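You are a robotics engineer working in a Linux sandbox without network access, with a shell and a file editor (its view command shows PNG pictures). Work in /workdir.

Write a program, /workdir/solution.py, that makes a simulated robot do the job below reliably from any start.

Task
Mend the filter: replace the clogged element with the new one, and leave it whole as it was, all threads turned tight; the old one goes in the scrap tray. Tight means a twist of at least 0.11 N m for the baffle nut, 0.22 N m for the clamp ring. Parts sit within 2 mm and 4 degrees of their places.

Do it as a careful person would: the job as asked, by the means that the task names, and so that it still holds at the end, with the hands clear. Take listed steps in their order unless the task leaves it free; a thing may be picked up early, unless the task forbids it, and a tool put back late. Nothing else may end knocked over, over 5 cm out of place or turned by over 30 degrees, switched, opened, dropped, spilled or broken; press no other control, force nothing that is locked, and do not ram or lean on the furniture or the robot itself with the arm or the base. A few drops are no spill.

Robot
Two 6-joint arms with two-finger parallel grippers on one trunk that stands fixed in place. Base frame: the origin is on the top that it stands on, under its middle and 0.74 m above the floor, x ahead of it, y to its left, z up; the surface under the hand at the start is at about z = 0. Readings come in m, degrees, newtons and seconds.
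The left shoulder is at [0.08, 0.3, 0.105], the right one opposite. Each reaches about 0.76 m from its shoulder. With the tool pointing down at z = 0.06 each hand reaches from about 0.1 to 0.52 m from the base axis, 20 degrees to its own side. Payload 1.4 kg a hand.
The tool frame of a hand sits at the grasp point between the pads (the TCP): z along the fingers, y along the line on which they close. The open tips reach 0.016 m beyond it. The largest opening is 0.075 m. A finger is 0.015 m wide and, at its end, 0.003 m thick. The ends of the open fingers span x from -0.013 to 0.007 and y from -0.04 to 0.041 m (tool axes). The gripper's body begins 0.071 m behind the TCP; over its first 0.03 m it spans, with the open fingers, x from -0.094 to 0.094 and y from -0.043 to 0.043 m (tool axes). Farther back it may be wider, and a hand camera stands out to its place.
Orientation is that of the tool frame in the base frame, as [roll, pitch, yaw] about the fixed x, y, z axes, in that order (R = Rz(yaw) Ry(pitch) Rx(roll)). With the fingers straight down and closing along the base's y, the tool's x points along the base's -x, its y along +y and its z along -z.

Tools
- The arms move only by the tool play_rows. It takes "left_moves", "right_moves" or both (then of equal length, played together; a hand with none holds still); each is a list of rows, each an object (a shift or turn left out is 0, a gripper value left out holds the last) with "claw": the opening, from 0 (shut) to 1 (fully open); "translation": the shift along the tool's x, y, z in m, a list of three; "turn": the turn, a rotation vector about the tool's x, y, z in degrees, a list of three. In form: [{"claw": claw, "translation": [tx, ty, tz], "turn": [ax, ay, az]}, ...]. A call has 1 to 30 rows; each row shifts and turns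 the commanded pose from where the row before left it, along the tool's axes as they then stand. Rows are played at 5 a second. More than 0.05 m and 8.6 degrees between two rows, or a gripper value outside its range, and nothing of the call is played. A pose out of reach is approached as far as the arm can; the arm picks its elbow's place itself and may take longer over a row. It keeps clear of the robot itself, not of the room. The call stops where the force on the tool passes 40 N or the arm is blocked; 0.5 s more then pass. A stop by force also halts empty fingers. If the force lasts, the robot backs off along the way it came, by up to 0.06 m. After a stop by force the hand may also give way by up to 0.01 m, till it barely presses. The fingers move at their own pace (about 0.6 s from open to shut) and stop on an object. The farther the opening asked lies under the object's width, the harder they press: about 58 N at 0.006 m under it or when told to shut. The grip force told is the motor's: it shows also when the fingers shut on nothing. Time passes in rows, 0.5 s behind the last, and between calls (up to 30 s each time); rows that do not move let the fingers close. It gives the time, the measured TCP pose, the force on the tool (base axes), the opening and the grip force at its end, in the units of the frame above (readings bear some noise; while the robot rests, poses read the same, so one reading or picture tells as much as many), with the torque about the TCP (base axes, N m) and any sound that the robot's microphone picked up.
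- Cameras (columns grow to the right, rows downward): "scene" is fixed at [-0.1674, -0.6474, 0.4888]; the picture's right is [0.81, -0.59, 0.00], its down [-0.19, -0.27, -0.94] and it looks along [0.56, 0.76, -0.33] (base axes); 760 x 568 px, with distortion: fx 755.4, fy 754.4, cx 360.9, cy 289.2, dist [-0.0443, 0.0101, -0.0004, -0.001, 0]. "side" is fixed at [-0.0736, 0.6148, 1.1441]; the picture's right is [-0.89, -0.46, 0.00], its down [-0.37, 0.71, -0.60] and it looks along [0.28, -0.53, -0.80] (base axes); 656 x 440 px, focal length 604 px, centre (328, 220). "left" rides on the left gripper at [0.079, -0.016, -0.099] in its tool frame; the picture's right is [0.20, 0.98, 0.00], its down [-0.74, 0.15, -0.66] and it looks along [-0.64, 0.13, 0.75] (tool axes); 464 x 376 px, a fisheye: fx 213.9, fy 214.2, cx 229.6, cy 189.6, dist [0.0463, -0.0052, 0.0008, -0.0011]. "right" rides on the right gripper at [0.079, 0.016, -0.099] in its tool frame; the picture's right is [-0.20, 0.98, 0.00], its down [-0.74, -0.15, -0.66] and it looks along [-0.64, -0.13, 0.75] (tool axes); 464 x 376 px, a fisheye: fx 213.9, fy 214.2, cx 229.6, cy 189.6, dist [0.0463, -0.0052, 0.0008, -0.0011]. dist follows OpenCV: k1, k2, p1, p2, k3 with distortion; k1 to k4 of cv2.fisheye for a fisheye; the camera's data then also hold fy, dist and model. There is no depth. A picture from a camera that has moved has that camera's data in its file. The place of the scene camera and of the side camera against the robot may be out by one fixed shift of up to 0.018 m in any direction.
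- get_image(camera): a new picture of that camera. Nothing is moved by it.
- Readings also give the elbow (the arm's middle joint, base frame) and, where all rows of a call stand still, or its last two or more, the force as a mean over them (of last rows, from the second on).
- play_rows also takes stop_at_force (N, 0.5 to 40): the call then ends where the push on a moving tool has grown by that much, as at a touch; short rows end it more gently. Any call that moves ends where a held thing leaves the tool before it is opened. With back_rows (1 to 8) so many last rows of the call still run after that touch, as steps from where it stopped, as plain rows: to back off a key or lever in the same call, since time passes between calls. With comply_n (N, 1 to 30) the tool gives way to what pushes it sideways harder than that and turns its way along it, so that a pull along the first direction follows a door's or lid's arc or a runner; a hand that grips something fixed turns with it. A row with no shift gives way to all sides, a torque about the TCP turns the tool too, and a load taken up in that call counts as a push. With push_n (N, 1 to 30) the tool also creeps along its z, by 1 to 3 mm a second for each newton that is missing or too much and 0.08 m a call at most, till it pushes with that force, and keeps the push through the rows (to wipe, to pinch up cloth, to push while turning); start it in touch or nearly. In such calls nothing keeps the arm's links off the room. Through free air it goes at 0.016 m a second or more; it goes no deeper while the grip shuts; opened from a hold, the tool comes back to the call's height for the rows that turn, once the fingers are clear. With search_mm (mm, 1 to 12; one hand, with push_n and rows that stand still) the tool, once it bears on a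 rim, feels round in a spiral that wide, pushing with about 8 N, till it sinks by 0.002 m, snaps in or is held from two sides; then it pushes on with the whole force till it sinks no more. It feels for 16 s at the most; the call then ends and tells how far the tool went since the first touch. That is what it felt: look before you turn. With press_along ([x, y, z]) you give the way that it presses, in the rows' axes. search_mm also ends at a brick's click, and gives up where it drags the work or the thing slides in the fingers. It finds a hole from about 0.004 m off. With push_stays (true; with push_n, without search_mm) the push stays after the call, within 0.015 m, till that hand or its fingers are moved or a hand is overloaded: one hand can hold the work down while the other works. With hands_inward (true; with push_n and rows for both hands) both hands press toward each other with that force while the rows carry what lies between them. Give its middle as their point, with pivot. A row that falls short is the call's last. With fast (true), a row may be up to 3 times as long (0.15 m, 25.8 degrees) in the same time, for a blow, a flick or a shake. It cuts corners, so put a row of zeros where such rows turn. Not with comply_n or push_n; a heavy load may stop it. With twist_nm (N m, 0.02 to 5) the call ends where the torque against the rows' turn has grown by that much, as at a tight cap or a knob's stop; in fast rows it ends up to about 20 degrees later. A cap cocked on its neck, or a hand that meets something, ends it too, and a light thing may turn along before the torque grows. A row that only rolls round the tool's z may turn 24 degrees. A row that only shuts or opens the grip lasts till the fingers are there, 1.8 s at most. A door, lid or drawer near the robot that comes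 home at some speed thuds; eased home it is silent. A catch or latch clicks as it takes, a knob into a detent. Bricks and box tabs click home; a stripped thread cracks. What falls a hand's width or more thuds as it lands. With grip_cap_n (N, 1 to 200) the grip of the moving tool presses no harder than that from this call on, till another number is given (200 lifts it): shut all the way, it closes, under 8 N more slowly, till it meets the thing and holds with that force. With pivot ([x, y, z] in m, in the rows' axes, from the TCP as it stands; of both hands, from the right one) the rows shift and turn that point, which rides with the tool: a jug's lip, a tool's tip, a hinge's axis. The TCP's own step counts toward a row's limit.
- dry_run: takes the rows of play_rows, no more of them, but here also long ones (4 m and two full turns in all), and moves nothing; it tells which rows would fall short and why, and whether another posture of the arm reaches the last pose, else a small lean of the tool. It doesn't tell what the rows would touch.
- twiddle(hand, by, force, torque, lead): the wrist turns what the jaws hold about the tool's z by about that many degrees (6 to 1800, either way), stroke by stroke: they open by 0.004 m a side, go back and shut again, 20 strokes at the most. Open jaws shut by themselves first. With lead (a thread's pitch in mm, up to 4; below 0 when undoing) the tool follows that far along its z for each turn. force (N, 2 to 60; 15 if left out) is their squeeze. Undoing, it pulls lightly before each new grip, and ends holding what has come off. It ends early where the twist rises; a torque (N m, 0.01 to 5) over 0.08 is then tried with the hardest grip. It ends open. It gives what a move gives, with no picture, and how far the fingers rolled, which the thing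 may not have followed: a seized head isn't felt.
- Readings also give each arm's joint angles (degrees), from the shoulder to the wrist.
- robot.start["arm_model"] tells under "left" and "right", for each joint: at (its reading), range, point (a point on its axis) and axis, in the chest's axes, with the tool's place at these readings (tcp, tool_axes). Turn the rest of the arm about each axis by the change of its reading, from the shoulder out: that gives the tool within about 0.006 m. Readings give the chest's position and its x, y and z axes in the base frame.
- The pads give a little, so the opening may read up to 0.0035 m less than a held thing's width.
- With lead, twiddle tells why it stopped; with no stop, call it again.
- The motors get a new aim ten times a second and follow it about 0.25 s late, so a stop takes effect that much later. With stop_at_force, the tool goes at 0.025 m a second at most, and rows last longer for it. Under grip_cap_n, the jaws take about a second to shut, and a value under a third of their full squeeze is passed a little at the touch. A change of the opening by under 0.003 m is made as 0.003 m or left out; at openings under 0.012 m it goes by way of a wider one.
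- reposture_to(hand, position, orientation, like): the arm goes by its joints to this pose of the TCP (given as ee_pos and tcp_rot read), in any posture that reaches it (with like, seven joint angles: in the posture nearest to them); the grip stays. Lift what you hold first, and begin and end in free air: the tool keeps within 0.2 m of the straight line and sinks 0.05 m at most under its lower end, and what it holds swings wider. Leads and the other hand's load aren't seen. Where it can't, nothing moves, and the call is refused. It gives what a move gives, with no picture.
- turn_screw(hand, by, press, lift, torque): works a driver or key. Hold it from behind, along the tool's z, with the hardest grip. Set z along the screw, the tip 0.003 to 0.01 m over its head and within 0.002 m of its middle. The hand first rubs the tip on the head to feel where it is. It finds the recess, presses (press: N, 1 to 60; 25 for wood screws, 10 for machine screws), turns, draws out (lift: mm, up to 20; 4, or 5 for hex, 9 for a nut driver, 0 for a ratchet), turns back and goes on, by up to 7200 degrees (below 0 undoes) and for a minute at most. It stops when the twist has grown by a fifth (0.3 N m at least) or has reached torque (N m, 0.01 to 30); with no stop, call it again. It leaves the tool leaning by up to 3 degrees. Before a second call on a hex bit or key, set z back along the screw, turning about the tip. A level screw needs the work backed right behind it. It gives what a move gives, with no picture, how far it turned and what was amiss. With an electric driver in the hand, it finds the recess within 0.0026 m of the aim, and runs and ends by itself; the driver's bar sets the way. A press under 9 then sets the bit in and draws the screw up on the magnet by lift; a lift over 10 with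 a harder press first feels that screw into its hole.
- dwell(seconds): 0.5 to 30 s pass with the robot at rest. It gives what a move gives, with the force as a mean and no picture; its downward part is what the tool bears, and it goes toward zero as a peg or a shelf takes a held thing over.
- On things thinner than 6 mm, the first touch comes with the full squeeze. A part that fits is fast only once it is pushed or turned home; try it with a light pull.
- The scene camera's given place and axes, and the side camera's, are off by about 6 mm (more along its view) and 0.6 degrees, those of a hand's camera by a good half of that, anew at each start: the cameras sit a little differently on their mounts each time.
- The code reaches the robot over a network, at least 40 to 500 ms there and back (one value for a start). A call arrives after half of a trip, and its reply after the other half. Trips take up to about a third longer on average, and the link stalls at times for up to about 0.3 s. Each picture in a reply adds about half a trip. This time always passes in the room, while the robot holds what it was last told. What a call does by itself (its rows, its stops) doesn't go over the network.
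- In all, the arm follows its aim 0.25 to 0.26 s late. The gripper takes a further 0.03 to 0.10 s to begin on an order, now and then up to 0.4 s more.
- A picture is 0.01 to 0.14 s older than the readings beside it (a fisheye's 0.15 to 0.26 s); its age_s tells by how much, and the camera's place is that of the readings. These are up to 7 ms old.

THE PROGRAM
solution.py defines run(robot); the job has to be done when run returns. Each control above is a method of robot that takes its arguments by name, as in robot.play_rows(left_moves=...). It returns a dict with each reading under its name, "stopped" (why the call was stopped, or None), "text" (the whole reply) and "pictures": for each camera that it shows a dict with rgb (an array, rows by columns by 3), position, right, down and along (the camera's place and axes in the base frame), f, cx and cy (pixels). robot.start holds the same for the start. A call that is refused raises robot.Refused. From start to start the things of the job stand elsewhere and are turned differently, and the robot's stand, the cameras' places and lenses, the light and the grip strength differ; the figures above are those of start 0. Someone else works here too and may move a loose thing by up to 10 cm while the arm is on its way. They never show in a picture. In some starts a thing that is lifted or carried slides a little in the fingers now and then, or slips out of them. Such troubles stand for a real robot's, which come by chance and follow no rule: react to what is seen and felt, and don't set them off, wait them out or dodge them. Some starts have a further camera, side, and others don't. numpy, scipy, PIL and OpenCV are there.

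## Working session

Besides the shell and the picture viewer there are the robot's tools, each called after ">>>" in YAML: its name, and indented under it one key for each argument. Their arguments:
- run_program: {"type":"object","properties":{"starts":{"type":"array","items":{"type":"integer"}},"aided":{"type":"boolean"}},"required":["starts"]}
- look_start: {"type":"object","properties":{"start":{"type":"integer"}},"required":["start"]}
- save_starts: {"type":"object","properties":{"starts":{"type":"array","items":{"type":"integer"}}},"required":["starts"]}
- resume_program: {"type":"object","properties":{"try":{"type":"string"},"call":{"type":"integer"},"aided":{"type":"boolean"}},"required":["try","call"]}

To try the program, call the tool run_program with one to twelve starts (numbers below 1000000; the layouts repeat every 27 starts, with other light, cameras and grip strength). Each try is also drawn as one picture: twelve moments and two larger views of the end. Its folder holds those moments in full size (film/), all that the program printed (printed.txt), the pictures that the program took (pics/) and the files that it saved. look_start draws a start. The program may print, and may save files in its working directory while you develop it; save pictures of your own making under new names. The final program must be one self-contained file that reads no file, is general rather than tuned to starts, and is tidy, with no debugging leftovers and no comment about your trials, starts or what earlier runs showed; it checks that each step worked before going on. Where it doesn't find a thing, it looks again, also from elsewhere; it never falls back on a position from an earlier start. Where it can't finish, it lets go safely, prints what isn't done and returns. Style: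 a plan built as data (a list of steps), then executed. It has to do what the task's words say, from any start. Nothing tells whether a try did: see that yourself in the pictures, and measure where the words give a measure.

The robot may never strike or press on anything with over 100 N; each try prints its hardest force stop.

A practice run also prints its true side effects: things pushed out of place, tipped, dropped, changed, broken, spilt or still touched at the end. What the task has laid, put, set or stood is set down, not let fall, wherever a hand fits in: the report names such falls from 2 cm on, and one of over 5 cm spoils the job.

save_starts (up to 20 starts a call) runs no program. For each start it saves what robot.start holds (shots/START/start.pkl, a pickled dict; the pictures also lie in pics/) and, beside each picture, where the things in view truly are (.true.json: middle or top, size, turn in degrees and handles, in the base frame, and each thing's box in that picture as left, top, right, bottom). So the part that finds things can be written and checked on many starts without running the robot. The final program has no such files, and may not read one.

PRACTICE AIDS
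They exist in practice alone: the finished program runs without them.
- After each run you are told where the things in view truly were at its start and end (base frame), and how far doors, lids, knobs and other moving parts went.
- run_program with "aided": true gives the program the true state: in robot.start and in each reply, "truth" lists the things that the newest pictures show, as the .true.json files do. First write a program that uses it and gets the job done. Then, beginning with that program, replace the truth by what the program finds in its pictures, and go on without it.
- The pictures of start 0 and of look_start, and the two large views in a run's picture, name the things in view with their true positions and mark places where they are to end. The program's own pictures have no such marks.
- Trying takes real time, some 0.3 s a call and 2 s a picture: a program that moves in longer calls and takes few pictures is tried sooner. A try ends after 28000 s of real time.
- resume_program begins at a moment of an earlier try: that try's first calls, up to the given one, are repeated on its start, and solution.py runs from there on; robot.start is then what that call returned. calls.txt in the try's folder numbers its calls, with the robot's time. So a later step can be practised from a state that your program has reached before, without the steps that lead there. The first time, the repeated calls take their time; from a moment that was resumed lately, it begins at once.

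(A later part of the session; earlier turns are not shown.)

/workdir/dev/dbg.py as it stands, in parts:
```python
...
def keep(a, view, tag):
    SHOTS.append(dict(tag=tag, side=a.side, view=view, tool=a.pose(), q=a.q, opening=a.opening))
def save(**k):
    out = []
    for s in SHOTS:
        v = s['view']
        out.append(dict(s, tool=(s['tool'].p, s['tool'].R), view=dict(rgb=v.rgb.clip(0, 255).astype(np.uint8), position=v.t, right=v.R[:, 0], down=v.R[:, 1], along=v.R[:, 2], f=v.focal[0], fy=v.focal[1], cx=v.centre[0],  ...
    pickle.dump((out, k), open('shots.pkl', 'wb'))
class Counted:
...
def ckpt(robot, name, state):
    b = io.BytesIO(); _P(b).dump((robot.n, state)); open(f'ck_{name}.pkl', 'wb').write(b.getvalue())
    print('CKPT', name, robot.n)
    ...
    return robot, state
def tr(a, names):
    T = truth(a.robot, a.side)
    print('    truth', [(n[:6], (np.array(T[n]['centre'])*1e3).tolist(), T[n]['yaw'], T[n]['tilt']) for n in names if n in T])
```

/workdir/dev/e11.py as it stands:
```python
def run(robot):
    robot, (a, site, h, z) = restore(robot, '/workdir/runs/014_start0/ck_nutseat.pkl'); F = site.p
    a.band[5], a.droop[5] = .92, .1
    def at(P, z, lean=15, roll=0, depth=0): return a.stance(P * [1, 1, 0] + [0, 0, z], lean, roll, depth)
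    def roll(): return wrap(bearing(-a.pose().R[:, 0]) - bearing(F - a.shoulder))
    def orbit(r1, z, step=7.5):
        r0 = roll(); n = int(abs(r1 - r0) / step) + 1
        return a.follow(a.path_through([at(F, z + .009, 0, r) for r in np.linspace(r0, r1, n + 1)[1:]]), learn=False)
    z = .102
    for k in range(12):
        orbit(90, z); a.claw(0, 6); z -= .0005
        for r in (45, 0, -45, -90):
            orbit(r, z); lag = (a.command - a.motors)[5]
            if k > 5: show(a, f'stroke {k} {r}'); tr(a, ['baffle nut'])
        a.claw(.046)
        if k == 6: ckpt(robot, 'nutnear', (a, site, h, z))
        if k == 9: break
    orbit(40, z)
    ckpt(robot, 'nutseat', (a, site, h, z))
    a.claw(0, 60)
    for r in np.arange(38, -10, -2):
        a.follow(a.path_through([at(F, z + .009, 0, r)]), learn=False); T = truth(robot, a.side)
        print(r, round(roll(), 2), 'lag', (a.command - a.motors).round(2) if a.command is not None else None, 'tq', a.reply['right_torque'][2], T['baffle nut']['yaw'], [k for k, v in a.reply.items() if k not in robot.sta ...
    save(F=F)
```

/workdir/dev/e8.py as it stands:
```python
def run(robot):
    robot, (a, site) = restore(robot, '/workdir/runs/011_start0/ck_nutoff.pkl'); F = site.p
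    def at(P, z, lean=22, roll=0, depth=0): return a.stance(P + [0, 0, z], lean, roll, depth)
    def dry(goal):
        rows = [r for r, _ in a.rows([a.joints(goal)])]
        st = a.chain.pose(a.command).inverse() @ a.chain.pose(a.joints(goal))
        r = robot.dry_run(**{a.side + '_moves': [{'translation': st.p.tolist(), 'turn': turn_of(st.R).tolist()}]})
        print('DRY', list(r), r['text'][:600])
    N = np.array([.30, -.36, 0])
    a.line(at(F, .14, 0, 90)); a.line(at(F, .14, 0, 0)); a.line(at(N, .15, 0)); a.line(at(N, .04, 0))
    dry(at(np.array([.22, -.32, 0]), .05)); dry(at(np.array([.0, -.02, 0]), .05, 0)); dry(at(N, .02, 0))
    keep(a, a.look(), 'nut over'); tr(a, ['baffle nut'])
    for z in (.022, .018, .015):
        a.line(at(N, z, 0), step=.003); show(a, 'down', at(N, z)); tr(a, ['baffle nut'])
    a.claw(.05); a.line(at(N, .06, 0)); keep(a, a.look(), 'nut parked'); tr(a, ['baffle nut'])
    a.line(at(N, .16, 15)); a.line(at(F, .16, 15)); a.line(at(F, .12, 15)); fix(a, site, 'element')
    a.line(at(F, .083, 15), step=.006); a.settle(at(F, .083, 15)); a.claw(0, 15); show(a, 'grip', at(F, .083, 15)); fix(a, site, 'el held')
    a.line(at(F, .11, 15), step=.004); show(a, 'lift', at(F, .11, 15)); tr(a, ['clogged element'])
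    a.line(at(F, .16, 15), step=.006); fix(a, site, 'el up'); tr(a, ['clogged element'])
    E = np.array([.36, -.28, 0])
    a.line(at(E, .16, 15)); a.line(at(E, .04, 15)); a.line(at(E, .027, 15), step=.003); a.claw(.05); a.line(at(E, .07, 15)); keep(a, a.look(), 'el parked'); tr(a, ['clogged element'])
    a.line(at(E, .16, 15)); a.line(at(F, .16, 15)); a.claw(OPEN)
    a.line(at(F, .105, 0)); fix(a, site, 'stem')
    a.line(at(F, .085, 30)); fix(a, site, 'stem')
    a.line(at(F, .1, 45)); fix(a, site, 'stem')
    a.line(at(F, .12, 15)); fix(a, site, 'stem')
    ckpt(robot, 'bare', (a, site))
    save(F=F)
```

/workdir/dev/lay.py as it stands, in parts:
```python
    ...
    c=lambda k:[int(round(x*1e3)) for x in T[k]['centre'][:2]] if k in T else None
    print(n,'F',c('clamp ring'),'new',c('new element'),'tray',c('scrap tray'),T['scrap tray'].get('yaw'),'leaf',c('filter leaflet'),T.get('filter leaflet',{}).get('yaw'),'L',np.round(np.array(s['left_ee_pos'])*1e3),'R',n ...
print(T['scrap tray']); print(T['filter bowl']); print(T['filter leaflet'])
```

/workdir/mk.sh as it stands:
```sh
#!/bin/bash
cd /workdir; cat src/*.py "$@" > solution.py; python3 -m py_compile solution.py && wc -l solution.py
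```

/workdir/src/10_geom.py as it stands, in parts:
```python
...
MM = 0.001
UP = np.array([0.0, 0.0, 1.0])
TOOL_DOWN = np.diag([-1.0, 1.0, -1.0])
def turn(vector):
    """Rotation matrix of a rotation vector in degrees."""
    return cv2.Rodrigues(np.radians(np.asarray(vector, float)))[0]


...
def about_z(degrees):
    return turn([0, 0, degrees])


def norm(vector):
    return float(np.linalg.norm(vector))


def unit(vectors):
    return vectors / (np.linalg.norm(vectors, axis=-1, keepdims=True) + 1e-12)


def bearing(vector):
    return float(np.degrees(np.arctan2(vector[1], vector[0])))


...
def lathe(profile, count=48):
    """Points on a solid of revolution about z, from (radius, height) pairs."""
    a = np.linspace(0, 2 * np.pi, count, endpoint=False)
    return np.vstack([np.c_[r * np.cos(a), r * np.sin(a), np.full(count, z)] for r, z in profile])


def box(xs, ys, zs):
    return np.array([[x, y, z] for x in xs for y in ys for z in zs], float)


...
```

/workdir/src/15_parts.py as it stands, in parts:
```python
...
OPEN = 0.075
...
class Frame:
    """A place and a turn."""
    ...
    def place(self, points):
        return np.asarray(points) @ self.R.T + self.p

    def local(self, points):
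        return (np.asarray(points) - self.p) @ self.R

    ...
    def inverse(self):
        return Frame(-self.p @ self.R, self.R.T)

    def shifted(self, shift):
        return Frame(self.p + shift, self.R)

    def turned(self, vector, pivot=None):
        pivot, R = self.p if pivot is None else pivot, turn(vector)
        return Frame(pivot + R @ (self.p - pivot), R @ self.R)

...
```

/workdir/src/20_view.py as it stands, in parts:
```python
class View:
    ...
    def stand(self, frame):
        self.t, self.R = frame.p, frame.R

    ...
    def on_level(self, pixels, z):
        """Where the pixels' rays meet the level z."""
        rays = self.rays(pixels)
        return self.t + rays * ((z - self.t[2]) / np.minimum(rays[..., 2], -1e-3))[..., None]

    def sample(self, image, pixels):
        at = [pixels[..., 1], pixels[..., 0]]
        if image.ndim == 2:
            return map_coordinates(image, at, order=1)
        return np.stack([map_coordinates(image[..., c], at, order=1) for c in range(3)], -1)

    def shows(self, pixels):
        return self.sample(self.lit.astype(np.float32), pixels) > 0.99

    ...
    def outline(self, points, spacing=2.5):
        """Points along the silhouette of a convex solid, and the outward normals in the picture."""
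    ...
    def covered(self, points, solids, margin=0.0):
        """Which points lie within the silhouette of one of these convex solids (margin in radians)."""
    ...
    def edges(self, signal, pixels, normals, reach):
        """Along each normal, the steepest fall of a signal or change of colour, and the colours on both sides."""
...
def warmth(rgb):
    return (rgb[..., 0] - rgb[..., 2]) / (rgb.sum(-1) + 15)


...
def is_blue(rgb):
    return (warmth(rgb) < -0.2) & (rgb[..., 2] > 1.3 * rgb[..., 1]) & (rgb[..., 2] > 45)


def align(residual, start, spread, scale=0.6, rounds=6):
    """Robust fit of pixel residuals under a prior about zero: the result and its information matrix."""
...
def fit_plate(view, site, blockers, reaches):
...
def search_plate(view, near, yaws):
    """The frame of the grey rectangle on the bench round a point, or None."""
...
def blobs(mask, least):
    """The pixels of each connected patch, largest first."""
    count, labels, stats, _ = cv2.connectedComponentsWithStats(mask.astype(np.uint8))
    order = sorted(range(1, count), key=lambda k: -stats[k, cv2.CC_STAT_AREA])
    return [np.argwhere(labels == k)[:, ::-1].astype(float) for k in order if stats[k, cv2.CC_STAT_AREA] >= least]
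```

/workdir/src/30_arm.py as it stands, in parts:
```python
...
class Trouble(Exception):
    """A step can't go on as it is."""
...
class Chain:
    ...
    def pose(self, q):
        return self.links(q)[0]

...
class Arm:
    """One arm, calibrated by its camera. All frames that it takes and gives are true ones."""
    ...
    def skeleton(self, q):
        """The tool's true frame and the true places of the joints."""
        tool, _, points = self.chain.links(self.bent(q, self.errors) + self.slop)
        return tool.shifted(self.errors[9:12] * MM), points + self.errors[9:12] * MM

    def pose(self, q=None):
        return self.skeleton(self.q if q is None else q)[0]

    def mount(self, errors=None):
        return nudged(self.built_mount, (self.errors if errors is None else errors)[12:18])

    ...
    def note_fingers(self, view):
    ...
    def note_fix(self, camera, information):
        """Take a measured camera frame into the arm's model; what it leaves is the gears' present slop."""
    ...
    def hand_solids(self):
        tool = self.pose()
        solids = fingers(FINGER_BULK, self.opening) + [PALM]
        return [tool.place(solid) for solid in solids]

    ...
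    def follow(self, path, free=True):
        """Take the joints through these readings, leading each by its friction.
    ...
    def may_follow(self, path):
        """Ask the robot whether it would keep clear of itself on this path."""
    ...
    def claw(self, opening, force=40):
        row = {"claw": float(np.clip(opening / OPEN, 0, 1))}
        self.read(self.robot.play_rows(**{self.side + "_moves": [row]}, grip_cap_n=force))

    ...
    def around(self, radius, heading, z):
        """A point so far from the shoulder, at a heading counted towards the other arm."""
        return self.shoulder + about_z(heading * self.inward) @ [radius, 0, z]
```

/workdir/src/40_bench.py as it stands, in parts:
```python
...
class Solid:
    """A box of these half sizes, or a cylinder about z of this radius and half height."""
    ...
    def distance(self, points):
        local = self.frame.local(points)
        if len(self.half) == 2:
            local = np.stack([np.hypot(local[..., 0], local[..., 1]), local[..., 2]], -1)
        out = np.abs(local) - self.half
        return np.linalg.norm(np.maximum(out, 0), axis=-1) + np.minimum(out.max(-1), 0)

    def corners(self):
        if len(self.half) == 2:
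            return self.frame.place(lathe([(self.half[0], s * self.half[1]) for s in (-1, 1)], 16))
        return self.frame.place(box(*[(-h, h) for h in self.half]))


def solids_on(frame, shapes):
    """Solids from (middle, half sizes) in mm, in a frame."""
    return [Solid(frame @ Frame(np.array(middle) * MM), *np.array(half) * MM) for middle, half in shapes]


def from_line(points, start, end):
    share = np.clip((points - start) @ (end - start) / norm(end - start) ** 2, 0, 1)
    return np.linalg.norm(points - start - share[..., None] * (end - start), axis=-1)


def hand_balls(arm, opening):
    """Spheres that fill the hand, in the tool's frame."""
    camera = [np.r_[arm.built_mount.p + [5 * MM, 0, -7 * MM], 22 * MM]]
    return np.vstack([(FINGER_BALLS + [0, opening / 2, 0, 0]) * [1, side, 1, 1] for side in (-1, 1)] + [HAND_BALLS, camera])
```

```bash
cd /workdir && cat > src/25_things.py <<'EOF'
def is_brass(rgb):
    return (warmth(rgb) > 0.31) & (rgb[..., 1] > 0.45 * rgb[..., 0]) & (rgb[..., 0] > 45)


def is_white(rgb):
    return (np.abs(warmth(rgb) - 0.02) < 0.07) & (rgb[..., 2] > 110)


def is_black(rgb):
    return (rgb.max(-1) < 85) & (np.abs(rgb[..., 0] - rgb[..., 2]) < 22)


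def is_red(rgb):
    return (rgb[..., 0] > 2.1 * rgb[..., 1]) & (rgb[..., 0] > 2 * rgb[..., 2]) & (rgb[..., 0] > 45)


def is_not_wood(rgb):
    return np.ones(rgb.shape[:-1], bool)


class Look:
    """How a round thing shows: its shape, its colour, and the mix of colours that falls at its edge."""

    def __init__(self, profile, coloured, tint, edged=None):
        self.points, self.coloured, self.tint, self.edged = lathe(profile) * MM, coloured, tint, edged or coloured

    def fit(self, view, guess, spread, blockers=(), reaches=(6, 3, 2)):
        """Nudge it in its own axes (mm, degrees) till its outline fits: its frame and the share that fits."""
        signal = view.rgb if self.tint is None else view.rgb @ np.float32(self.tint)
        x, spread = np.zeros(6), np.maximum(spread, 1e-3)

        def placed(x):
            return guess @ Frame(x[:3] * MM, turn(x[3:]))

        for reach in reaches:
            points, normals = view.outline(placed(x).place(self.points), 1.5)
            found, inner, outer, good = view.edges(signal, view.pixels(points), normals, reach)
            bare = ~view.covered(points, blockers, 0.01)
            good &= bare & self.edged(inner) & (np.linalg.norm(inner - outer, axis=1) > 18)
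            if good.sum() < 12:
                return guess, 0.0
            own = placed(x).local(points[good])
            x, _, error = align(lambda x: ((view.pixels(placed(x).place(own)) - found[good]) * normals[good]).sum(1),
                                x, spread, max(0.5, reach / 4))
        return placed(x), (np.abs(error) < 1).sum() / max(bare.sum(), 0.4 * len(bare))


class Part:
    """A round part of the filter. Lengths are given in mm, about its middle and along its axis.

    tiers: (radius, bottom, top) of the cylinders that make it; home: its height in the filter; clear: the height
    at which it is free of the filter; width, rise, force, leans: how it is gripped.
    """

    def __init__(self, name, look, tiers, home, clear, width, rise, force, leans):
        self.name, self.look, self.force, self.leans = name, look, force, leans
        self.home, self.clear, self.width, self.rise = np.array([home, clear, width, rise]) * MM
        self.shapes = [((0, 0, (bottom + top) / 2), (radius, (top - bottom) / 2)) for radius, bottom, top in tiers]
        self.points = lathe([(r, z) for r, bottom, top in tiers for z in np.linspace(bottom, top, 3)], 12) * MM
        self.half = self.points[:, 2].max()
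        self.opening = min(self.width + 20 * MM, OPEN)


RING = Part("clamp ring", Look([(29.3, -10), (29.3, 8.5), (28, 10)], is_blue, [-1, 0, 1]),
            [(29.3, -10, 10)], 57, 158, 58, 8, 25, (10, 0, 20))
BOWL = Part("bowl", Look([(5.6, 33), (5.6, 41)], is_brass, None),
            [(29.3, -51, -31), (21.5, -31, 31), (6, 31, 47)], 98, 166, 43, 2, 35, (14, 20, 8, 28))
NUT = Part("baffle nut", Look([(15.5, -7.5), (15.2, 7.5)], is_white, None, is_not_wood),
           [(16, -7.5, 7.5)], 97.5, 115, 31, 11, 20, (0, 8))
OLD = Part("clogged element", Look([(14, -18), (14, 18)], is_black, [-1, 0, 0]),
           [(14, -18, 18)], 72, 126, 27.5, 10, 15, (15, 25, 5, 35))
NEW = Part("new element", Look([(14, -18), (14, 18)], is_brass, [1, 0, -1.64]),
           [(14, -18, 18)], 72, 126, 27.5, 10, 15, (15, 25, 5, 35))


def find_plate(view):
    """The filter's plate, from the blue ring that stands on it, or None."""
    for pixels in blobs(is_blue(view.rgb) & view.lit, 60)[:3]:
        near = view.on_level((pixels.min(0) + pixels.max(0)) / 2, RING.home)
        site = search_plate(view, near, range(-90, 90, 3)) if norm(near) < 0.7 else None
        if site is not None:
            return site
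    return None


def find_tray(view, blockers, known=None):
    """The tray's frame, and the share of it that the picture shows."""
    red = is_red(view.rgb) & view.lit
    middles = [view.on_level(pixels.mean(0), 0.02) for pixels in blobs(red, 200)]
    middles = [middle for middle in middles if norm(middle) < 0.7]
    if not middles:
        return None, 0.0
    cell, steps = 2.5 * MM, np.arange(-64, 65)
    grid = box(steps * cell, steps * cell, [0])
    votes = []
    for z in (0.003, 0.029):
        points = grid + [middles[0][0], middles[0][1], z]
        pixels = view.pixels(points)
        shown = view.shows(pixels) & ~view.covered(points, blockers, 0.02)
        votes.append(shown * np.sign(view.sample(red.astype(np.float32), pixels) - 0.5))
    votes = np.min(votes, 0).reshape(len(steps), -1).astype(np.float32)
    pull = 0 if known is None else 0.3 * np.linalg.norm((points - known.p)[:, :2], axis=1).reshape(votes.shape)
    best = 0.0, None
    for yaw in range(-90, 90, 3):
        inside = (np.abs(grid @ about_z(yaw))[:, :2] < [0.065, 0.05]).all(1).reshape(votes.shape).astype(np.float32)
        score = cv2.filter2D(votes, -1, inside / inside.sum(), borderType=cv2.BORDER_CONSTANT) - pull
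        if score.max() > best[0]:
            best = float(score.max()), Frame(points[score.argmax()] * [1, 1, 0], about_z(yaw))
    return best[1], best[0]


EOF
cat >> src/40_bench.py <<'EOF'


def between(start, goal):
    count = int(np.abs((goal - start) / [3.5, 3.5, 3.5, 5, 5, 6]).max()) + 1
    return [start + (goal - start) * k / count for k in range(1, count + 1)]


def ladder(arm, q, top=0.25):
    """Readings on the way straight up. The hand leans out where it can't reach otherwise."""
    tool, path = arm.pose(q), [q]
    across = np.cross(unit((tool.p - arm.shoulder) * [1, 1, 0]), UP)
    while tool.p[2] < top:
        for tilt in range(0, 13, 3):
            above = tool.shifted(0.012 * UP).turned(tilt * across)
            q = arm.reach(above, path[-1])
            if q is not None:
                break
        else:
            break
        tool = above
        path.append(q)
    return path


class Hold:
    """A part in the fingers: its middle in the tool's frame, and the tool's lean at which it stands upright."""

    def __init__(self, part, middle, lean, opening):
        self.part, self.middle, self.lean, self.opening = part, middle, lean, opening

    @property
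    def frame(self):
        return Frame(self.middle, (turn([0, -self.lean, 0]) @ TOOL_DOWN).T)

    def stance(self, arm, point, roll):
        return arm.stance(point, self.lean, roll, self.middle)


def hold_of(part, tool, frame):
    axis = frame.R[:, 2] @ tool.R
    return Hold(part, tool.local(frame.p), float(np.degrees(np.arctan2(-axis[0], -axis[2]))), part.width)


HEAD = [((0, 0, 24), (33, 31, 21)), ((0, 0, 23), (11, 64, 11)), ((0, 0, 51), (25, 6)), ((0, 0, 79), (4, 22))]
LEAFLET_STAND = [((335, 0, 51), (120, 232, 51))]
TRAY_WALLS = [((s * 64, 0, 15), (2, 50, 15)) for s in (-1, 1)] + [((0, s * 49, 15), (65, 2, 15)) for s in (-1, 1)]
TRUNK_FOOT = [((-90, 0, 22), (56, 22)), ((-90, 0, 65), (46, 22))]
MARGIN = 12 * MM


class Bench:
    """What is known of the bench: the filter's site, the tray, and the frame of each part that isn't held."""

    def __init__(self, arms):
        self.arms, self.site, self.tray, self.places = arms, None, None, {}

    def axis(self, z):
        return self.site.p + z * UP

    def between_shoulders(self):
        return np.mean([arm.shoulder for arm in self.arms], 0)

    def floors(self):
        plate = solids_on(self.site, [((0, 0, 1.5), (50, 75, 1.5))]) if self.site else []
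        return plate + (solids_on(self.tray, [((0, 0, 2), (65, 50, 2))]) if self.tray else [])

    def solids(self, skip=()):
        solids = solids_on(Frame(self.between_shoulders()), TRUNK_FOOT)
        solids += [Solid(Frame(arm.shoulder + 0.06 * UP), 0.045, 0.06) for arm in self.arms]
        if self.site:
            solids += solids_on(self.site, HEAD + LEAFLET_STAND)
            solids.append(Solid(self.site @ Frame([0.326, 0, 0.234], turn([0, 36, 0])), 0.012, 0.215, 0.17))
        if self.tray:
            solids += solids_on(self.tray, TRAY_WALLS)
        return solids + [solid for part, frame in self.places.items() if part not in skip for solid in solids_on(frame, part.shapes)]

    def gaps(self, arm, path, opening, hold=None, skip=()):
        """At each reading of a path, the arm's least gap to the things about it, and to what they stand on."""
        own = hand_balls(arm, opening)
        if hold:
            own = np.vstack([own, np.c_[hold.frame.place(hold.part.points), np.zeros(len(hold.part.points))]])
        trunk = self.between_shoulders() + [[-0.09, 0, 0], [-0.16, 0, 0.4]]
        other = self.arms[arm is self.arms[0]]
        far_tool, far = other.skeleton(other.q)
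        bars = [(*trunk, 0.048), (far[1], far[2], 0.05), (far[2], far[3], 0.05), (far[3], far_tool.place([-0.02, 0, -0.05]), 0.11)]
        balls, selves = [], []
        for q in path:
            tool, joints = arm.skeleton(q)
            hand = tool.place(own[:, :3])
            selves.append(min((from_line(hand, *ends) - own[:, 3]).min() for ends in ((arm.shoulder, joints[1]), joints[1:3])))
            balls.append(np.vstack([hand, np.linspace(joints[2], joints[3], 6), joints[4]]))
        balls, radii = np.array(balls), np.r_[own[:, 3], [0.04] * 7]
        things = [solid.distance(balls) for solid in self.solids(skip)] + [from_line(balls, a, b) - r for a, b, r in bars]
        floors = [solid.distance(balls) for solid in self.floors()] + [balls[..., 2]]
        return (np.minimum((np.min(things, 0) - radii).min(1), np.array(selves) - 0.048), (np.min(floors, 0) - radii).min(1))

    def route(self, arm, goal, opening):
        """The lowest clear path to these readings: up, across and down. None if there is none."""
        def gaps(path):
            return self.gaps(arm, path, opening, arm.hold)

        def clear_part(rungs):
            things = gaps(rungs)[0]
            blocked = np.flatnonzero(things < min(things[0], 4 * MM) - 2 * MM)
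            return rungs[:blocked[0]] if len(blocked) else rungs

        up, down = (clear_part(ladder(arm, q)) for q in (arm.q, goal))
        heights = [[arm.pose(q).p[2] for q in rungs] for rungs in (up, down)]
        tucked = arm.reach(arm.stance(arm.around(0.22, (arm.q[0] + goal[0]) / 2 * arm.inward, 0.22), 20))
        for vias in ([], [tucked]):
            for z in np.arange(min(heights[0][0], heights[1][0]), 0.26, 0.012):
                i, j = (min(np.searchsorted(h, z), len(h) - 1) for h in heights)
                marks = [up[i]] + vias + [down[j]]
                across = [up[i]] + [q for a, b in zip(marks, marks[1:]) for q in between(a, b)]
                if np.min(gaps(across)) > MARGIN:
                    return up[1:i + 1] + across + down[j::-1]
        return None


EOF
cat > src/50_job.py <<'EOF'
class Thread:
    """A threaded part and how the hand turns it: in strokes between two rolls, going round the filter's axis."""

    def __init__(self, part, pitch, turns, lean, rolls, offset, step, twist):
        self.part, self.pitch, self.turns, self.rolls, self.step, self.twist = part, pitch * MM, turns, rolls, step, twist
        self.hold = Hold(part, np.array(offset) * MM, lean, part.width)
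        self.loose = part.home + self.pitch * turns


RING_THREAD = Thread(RING, 2, 3, -18, (-125, -50), (-1, 0, 11), 6, 0.55)
NUT_THREAD = Thread(NUT, 1, 6, 0, (-90, 90), (0, 0, 9), 8, 0.3)
# Where a hand looks round from: radius, heading, height, lean.
REST = (0.2, 0, 0.19, 12)
LOOKOUTS = [(0.22, heading, 0.2, 14) for heading in (75, 40, 5)]
FURTHER_LOOKOUTS = [(radius, heading, 0.19, 14) for radius in (0.3, 0.18) for heading in (-30, 0, 25, 50, 75, 95)]


class Job:
    def __init__(self, robot):
        self.arms = [Arm(robot, side) for side in ("right", "left")]
        self.bench = Bench(self.arms)
        self.main = self.arms[0]

    # Moving and looking

    def lookout(self, arm, radius, heading, z, lean, roll=0):
        return arm.stance(arm.around(radius, heading, z), lean, roll * arm.inward)

    def try_travel(self, arm, frame, opening=None):
        """Go there by a clear path, if there is one."""
        goal = arm.reach(frame)
        path = None if goal is None else self.bench.route(arm, goal, max(opening or 0, arm.opening))
        if path is None or not arm.may_follow(path):
            return False
        arm.follow(path)
        if opening and abs(opening - arm.opening) > 3 * MM:
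            arm.claw(opening)
        return True

    def travel(self, arm, frame, opening=None):
        other = self.arms[arm is self.arms[0]]
        self.rest(other)
        if not self.try_travel(arm, frame, opening):
            raise Trouble("the %s arm finds no clear way" % arm.side)

    def rest(self, arm):
        frame = self.lookout(arm, *REST)
        if norm(arm.pose().p - frame.p) > 0.04 and not self.try_travel(arm, frame):
            raise Trouble("the %s arm finds no clear way back" % arm.side)

    def blockers(self, arm, skip=None):
        held = [arm.pose().place(arm.hold.frame.place(arm.hold.part.points))] if arm.hold and arm.hold.part is not skip else []
        return arm.hand_solids() + held

    def look(self, arm):
        """A picture from the hand. Where it shows the filter's plate, that trues the arm up."""
        view = arm.look()
        fresh = len(arm.fixes) < 2
        if fresh:
            seen = find_plate(view)
            if seen is None:
                return view
            self.bench.site = self.bench.site or seen
            view.stand(self.bench.site @ seen.inverse() @ Frame(view.t, view.R))
        fix = fit_plate(view, self.bench.site, self.blockers(arm), (9, 5, 2.5, 2) if len(arm.fixes) < 4 else (4, 2.5, 2))
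        if fix:
            arm.note_fix(*fix)
        view.stand(arm.pose() @ arm.mount())
        return view

    def fit(self, arm, view, part, guess, spread, reaches=(6, 3, 2)):
        """A part's frame near a guess, or None."""
        blockers = self.blockers(arm, part)
        if part is RING and BOWL in self.bench.places:
            blockers.append(self.bench.places[BOWL].place(lathe([(22, -31), (22, 31)]) * MM))
        frame, share = part.look.fit(view, guess, spread, blockers, reaches)
        return frame if share > 0.45 else None

    def spot(self, arm, view, part):
        """A part anywhere on the bench, or None."""
        others = [solid.corners() for solid in self.bench.solids([part])]
        for pixels in blobs(part.look.coloured(view.rgb) & view.lit, 25)[:12]:
            guess = Frame(view.on_level(pixels.mean(0), part.half))
            if norm(guess.p) > 0.75 or view.covered(guess.p[None], others + self.blockers(arm))[0]:
                continue
            area = cv2.contourArea(np.float32(view.pixels(view.outline(guess.place(part.look.points))[0])))
            frame = self.fit(arm, view, part, guess, (8, 8, 0, 0, 0, 0)) if 0.35 < len(pixels) / area < 1.6 else None
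            if frame is not None:
                return frame
        return None

    def note_tray(self, arm, view, least):
        tray, share = find_tray(view, self.blockers(arm), self.bench.tray)
        if share > least:
            self.bench.tray = tray
        return share

    def search(self, found):
        """Look round with either hand till found(arm, view) is true."""
        for lookouts in (LOOKOUTS, FURTHER_LOOKOUTS):
            for arm in sorted(self.arms, key=lambda arm: arm is not self.main):
                self.rest(self.arms[arm is self.arms[0]])
                for lookout in lookouts:
                    if self.try_travel(arm, self.lookout(arm, *lookout)) and found(arm, self.look(arm)):
                        return True
        return False

    def locate(self, part):
        def found(arm, view):
            frame = self.spot(arm, view, part)
            if frame is not None:
                self.bench.places[part] = frame
            return frame is not None

        if part not in self.bench.places and not self.search(found):
            raise Trouble("the %s is nowhere to be seen" % part.name)
        return self.bench.places[part]

    # Getting to know the bench

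    def draw_back(self):
        for arm in self.arms:
            arm.follow(between(arm.q, arm.reach(self.lookout(arm, *REST))))

    def calibrate(self, arm):
        """Find the filter with this hand and look at its plate from several sides."""
        for heading in (45, 70, 20, 95):
            if not arm.fixes:
                arm.follow(between(arm.q, arm.reach(self.lookout(arm, 0.22, heading, 0.2, 14))))
                view = self.look(arm)
        if not arm.fixes:
            raise Trouble("the %s hand doesn't find the filter" % arm.side)
        for part in (RING, BOWL, NUT, OLD):
            self.bench.places[part] = Frame(self.bench.axis(part.home))
        for most, aside, z, lean, roll in ((0.26, 0, 0.2, 14, 0), (0.29, -18, 0.19, 12, 25), (0.36, 0, 0.19, 16, 70),
                                           (0.36, 0, 0.18, 16, 0), (0.36, 0, 0.19, 16, -70)):
            away = self.bench.site.p - arm.shoulder
            if self.try_travel(arm, self.lookout(arm, min(most, norm(away)), bearing(away) * arm.inward + aside, z, lean, roll)):
                view = self.look(arm)
                if len(arm.finger_fixes) < 3:
                    arm.note_fingers(view)
        if len(arm.fixes) < 4:
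            raise Trouble("the %s hand sees too little of the filter" % arm.side)

    def survey(self):
        tray_share = 0.3
        for arm in self.arms:
            self.rest(self.arms[arm is self.arms[0]])
            self.calibrate(arm)
            for lookout in LOOKOUTS:
                if self.try_travel(arm, self.lookout(arm, *lookout)):
                    view = self.look(arm)
                    tray_share = max(tray_share, self.note_tray(arm, view, tray_share))
                    frame, known = self.spot(arm, view, NEW), self.bench.places.get(NEW)
                    if frame is not None and (known is None or norm(frame.p - view.t) < 0.35):
                        self.bench.places[NEW] = frame
        self.main = min(self.arms, key=lambda arm: norm(self.bench.site.p - arm.shoulder))
        self.locate(NEW)
        if self.bench.tray is None and not self.search(lambda arm, view: self.note_tray(arm, view, 0.3) > 0.3):
            raise Trouble("the scrap tray is nowhere to be seen")


EOF
cat > dev/t1.py <<'EOF'
_look = Arm.look
def _keeping(self):
    v = _look(self); keep(self, v, sys._getframe(2).f_code.co_name); return v
Arm.look = _keeping
def run(robot):
    T = {t['name']: t for t in robot.start['truth']}
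    robot = Counted(robot)
    job = Job(robot)
    try:
        job.draw_back(); job.survey()
    except Trouble as t: print('TROUBLE', t)
    b = job.bench; W = Frame(np.array(T['clamp ring']['centre']) * [1, 1, 0]) @ b.site.inverse()
    print('site off', (b.site.p - W.place(b.site.p)) * 1e3, bearing(b.site.R[:, 0]), 'main', job.main.side, 'calls', robot.n, 't', job.arms[1].reply['time_s'])
    for a in job.arms: print(a.side, 'fixes', len(a.fixes), len(a.finger_fixes), 'shoulder', W.place(a.shoulder) * 1e3, 'zeros', a.errors[:6], 'band', a.band)
    if NEW in b.places: print('new err', (W.place(b.places[NEW].p) - T['new element']['centre']) * 1e3)
    if b.tray: print('tray err', (W.place(b.tray.p) - T['scrap tray']['centre'])[:2] * 1e3, (bearing((W @ b.tray).R[:, 0]) - T['scrap tray']['yaw'] + 90) % 180 - 90)
    save(site=(b.site.p, b.site.R), T=T); ckpt(robot, 'survey', job)
EOF
sed -i 's/^def tr(a, names):/def tr(a, names):/' dev/dbg.py; ./mk.sh dev/dbg.py dev/t1.py
```

```text
1136 solution.py
```

>>> run_program:
  starts: [0,9,13,7]
  aided: true

```text
start 0: the program crashed; ended at 90 s after 66 calls; force stops 0; side effects: none; picture: runs/022_start0/film.png
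truly, at the start (base frame, m): new element middle [0.388, -0.193, 0.018], turned 177.0 degrees; filter bowl middle [0.26, -0.05, 0.098], turned -90.0 degrees; baffle nut middle [0.26, -0.05, 0.098], turned -90.0 degrees; clamp ring middle [0.26, -0.05, 0.057], turned -90.0 degrees; clogged element middle [0.26, -0.05, 0.072], turned -90.0 degrees; scrap top [0.177, 0.148, 0.004], turned -95.0 degrees; scrap tray middle [0.177, 0.148, 0.015], turned -95.0 degrees; filter leaflet middle [0.589, -0.05, 0.234], turned -90.0 degrees
truly, at the end (base frame, m): new element middle [0.388, -0.193, 0.018], turned 177.0 degrees; filter bowl middle [0.26, -0.05, 0.098], turned -90.0 degrees; baffle nut middle [0.26, -0.05, 0.098], turned -90.0 degrees; clamp ring middle [0.26, -0.05, 0.057], turned -90.0 degrees; clogged element middle [0.26, -0.05, 0.072], turned -90.0 degrees; scrap top [0.177, 0.148, 0.004], turned -95.0 degrees; scrap tray middle [0.177, 0.148, 0.015], turned -95.0 degrees; filter leaflet middle [0.589, -0.05, 0.234], turned -90.0 degrees
site off [-3.85 25.52  0.  ] -3.0000000000000004 main right calls 66 t 89.8
right fixes 9 3 shoulder [  75.5 -299.6    0. ] zeros [-1.95  0.34 -0.63  3.44  2.68 -1.54] band [0.41 0.76 0.9  0.72 0.76 0.89]
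left fixes 6 3 shoulder [ 53.   306.31   0.  ] zeros [ 2.16  0.52 -2.55  0.76 -0.73  4.27] band [0.38 0.73 0.85 0.7  0.74 0.66]
new err [ 0.3  -1.21 -0.  ]
tray err [-0.92  1.07] -1.0
Traceback (most recent call last):
  File "solution.py", line 1136, in run
    save(site=(b.site.p, b.site.R), T=T); ckpt(robot, 'survey', job)
                                          ~~~~^^^^^^^^^^^^^^^^^^^^^^
  File "solution.py", line 1107, in ckpt
    b = io.BytesIO(); _P(b).dump((robot.n, state)); open(f'ck_{name}.pkl', 'wb').write(b.getvalue())
                      ~~~~~~~~~~^^^^^^^^^^^^^^^^^^
_pickle.PicklingError: Can't pickle <function is_blue at 0x7fb5e1244360>: import of module '<run_path>' failed

start 9: the program crashed; ended at 74 s after 58 calls; force stops 0; side effects: none; picture: runs/022_start9/film.png
truly, at the start (base frame, m): new element middle [0.272, 0.036, 0.018], turned -165.0 degrees; filter bowl middle [0.16, 0.1, 0.098], turned -90.0 degrees; baffle nut middle [0.16, 0.1, 0.098], turned -90.0 degrees; clamp ring middle [0.16, 0.1, 0.057], turned -90.0 degrees; clogged element middle [0.16, 0.1, 0.072], turned -90.0 degrees; scrap top [0.264, 0.36, 0.004], turned -108.0 degrees; scrap tray middle [0.264, 0.36, 0.015], turned -108.0 degrees; filter leaflet middle [0.485, 0.1, 0.234], turned -90.0 degrees
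truly, at the end (base frame, m): new element middle [0.272, 0.036, 0.018], turned -165.0 degrees; filter bowl middle [0.16, 0.1, 0.098], turned -90.0 degrees; baffle nut middle [0.16, 0.1, 0.098], turned -90.0 degrees; clamp ring middle [0.16, 0.1, 0.057], turned -90.0 degrees; clogged element middle [0.16, 0.1, 0.072], turned -90.0 degrees; scrap top [0.264, 0.36, 0.004], turned -108.0 degrees; scrap tray middle [0.264, 0.36, 0.015], turned -108.0 degrees; filter leaflet middle [0.485, 0.1, 0.234], turned -90.0 degrees
site off [-15.21 -33.65   0.  ] 0.0 main left calls 58 t 74.2
right fixes 6 3 shoulder [  45.24 -302.74    0.  ] zeros [ 0.07 -0.98 -1.17 -3.21  0.41 -0.08] band [0.39 0.72 0.77 0.66 0.61 0.81]
left fixes 7 3 shoulder [ 61.64 301.02   0.  ] zeros [ 0.44  0.79 -1.91  1.17  1.27  2.13] band [0.4  0.75 0.9  0.72 0.71 0.91]
new err [ 0.46 -0.04 -0.  ]
tray err [-0.85  0.87] 0.0
Traceback (most recent call last):
  File "solution.py", line 1136, in run
    save(site=(b.site.p, b.site.R), T=T); ckpt(robot, 'survey', job)
                                          ~~~~^^^^^^^^^^^^^^^^^^^^^^
  File "solution.py", line 1107, in ckpt
    b = io.BytesIO(); _P(b).dump((robot.n, state)); open(f'ck_{name}.pkl', 'wb').write(b.getvalue())
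                      ~~~~~~~~~~^^^^^^^^^^^^^^^^^^
_pickle.PicklingError: Can't pickle <function is_blue at 0x7ff097a08360>: import of module '<run_path>' failed

start 13: the program crashed; ended at 82 s after 58 calls; force stops 0; side effects: none; picture: runs/022_start13/film.png
truly, at the start (base frame, m): new element middle [0.052, -0.063, 0.018], turned -100.0 degrees; filter bowl middle [0.16, 0.0, 0.098], turned -90.0 degrees; baffle nut middle [0.16, 0.0, 0.098], turned -90.0 degrees; clamp ring middle [0.16, 0.0, 0.057], turned -90.0 degrees; clogged element middle [0.16, 0.0, 0.072], turned -90.0 degrees; scrap top [0.26, 0.214, 0.004], turned -94.0 degrees; scrap tray middle [0.26, 0.214, 0.015], turned -94.0 degrees; filter leaflet middle [0.489, 0.0, 0.234], turned -90.0 degrees
truly, at the end (base frame, m): new element middle [0.052, -0.063, 0.018], turned -100.0 degrees; filter bowl middle [0.16, 0.0, 0.098], turned -90.0 degrees; baffle nut middle [0.16, 0.0, 0.098], turned -90.0 degrees; clamp ring middle [0.16, 0.0, 0.057], turned -90.0 degrees; clogged element middle [0.16, 0.0, 0.072], turned -90.0 degrees; scrap top [0.26, 0.214, 0.004], turned -94.0 degrees; scrap tray middle [0.26, 0.214, 0.015], turned -94.0 degrees; filter leaflet middle [0.489, 0.0, 0.234], turned -90.0 degrees
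site off [-12.08 -25.72   0.  ] 3.0000000000000004 main right calls 58 t 81.8
right fixes 6 3 shoulder [  48.25 -304.09    0.  ] zeros [ 2.72  0.59 -2.35 -1.23  0.07  3.56] band [0.36 0.68 0.89 0.64 0.59 0.61]
left fixes 6 3 shoulder [ 45.32 304.43   0.  ] zeros [-3.43 -0.16 -2.03 -2.53 -1.22 -0.85] band [0.35 0.65 0.93 0.75 0.78 0.55]
new err [-1.25 -1.75  0.  ]
tray err [2.18 1.3 ] 1.0
Traceback (most recent call last):
  File "solution.py", line 1136, in run
    save(site=(b.site.p, b.site.R), T=T); ckpt(robot, 'survey', job)
                                          ~~~~^^^^^^^^^^^^^^^^^^^^^^
  File "solution.py", line 1107, in ckpt
    b = io.BytesIO(); _P(b).dump((robot.n, state)); open(f'ck_{name}.pkl', 'wb').write(b.getvalue())
                      ~~~~~~~~~~^^^^^^^^^^^^^^^^^^
_pickle.PicklingError: Can't pickle <function is_blue at 0x7f38338e8360>: import of module '<run_path>' failed

start 7: the program crashed; ended at 90 s after 58 calls; force stops 0; side effects: none; picture: runs/022_start7/film.png
truly, at the start (base frame, m): new element middle [0.393, 0.047, 0.018], turned -101.0 degrees; filter bowl middle [0.26, 0.1, 0.098], turned -90.0 degrees; baffle nut middle [0.26, 0.1, 0.098], turned -90.0 degrees; clamp ring middle [0.26, 0.1, 0.057], turned -90.0 degrees; clogged element middle [0.26, 0.1, 0.072], turned -90.0 degrees; scrap top [0.265, 0.334, 0.004], turned -76.0 degrees; scrap tray middle [0.265, 0.334, 0.015], turned -76.0 degrees; filter leaflet middle [0.582, 0.102, 0.234], turned -89.0 degrees
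truly, at the end (base frame, m): new element middle [0.393, 0.047, 0.018], turned -101.0 degrees; filter bowl middle [0.26, 0.1, 0.098], turned -90.0 degrees; baffle nut middle [0.26, 0.1, 0.098], turned -90.0 degrees; clamp ring middle [0.26, 0.1, 0.057], turned -90.0 degrees; clogged element middle [0.26, 0.1, 0.072], turned -90.0 degrees; scrap top [0.265, 0.334, 0.004], turned -76.0 degrees; scrap tray middle [0.265, 0.334, 0.015], turned -76.0 degrees; filter leaflet middle [0.582, 0.102, 0.234], turned -89.0 degrees
site off [-5.28 22.22  0.  ] 0.0 main left calls 58 t 89.6
right fixes 6 3 shoulder [  71.95 -304.77    0.  ] zeros [ 0.26 -0.55 -0.81  3.42  1.08  0.52] band [0.4  0.78 0.84 0.78 0.65 0.64]
left fixes 7 3 shoulder [ 50.77 295.58   0.  ] zeros [ 0.37  0.4  -1.85 -0.86  2.69 -3.61] band [0.41 0.82 0.94 0.6  0.65 0.72]
new err [1.12 0.62 0.  ]
tray err [1.26 2.75] 1.0
Traceback (most recent call last):
  File "solution.py", line 1136, in run
    save(site=(b.site.p, b.site.R), T=T); ckpt(robot, 'survey', job)
                                          ~~~~^^^^^^^^^^^^^^^^^^^^^^
  File "solution.py", line 1107, in ckpt
    b = io.BytesIO(); _P(b).dump((robot.n, state)); open(f'ck_{name}.pkl', 'wb').write(b.getvalue())
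                      ~~~~~~~~~~^^^^^^^^^^^^^^^^^^
_pickle.PicklingError: Can't pickle <function is_blue at 0x7fe51e410360>: import of module '<run_path>' failed
```

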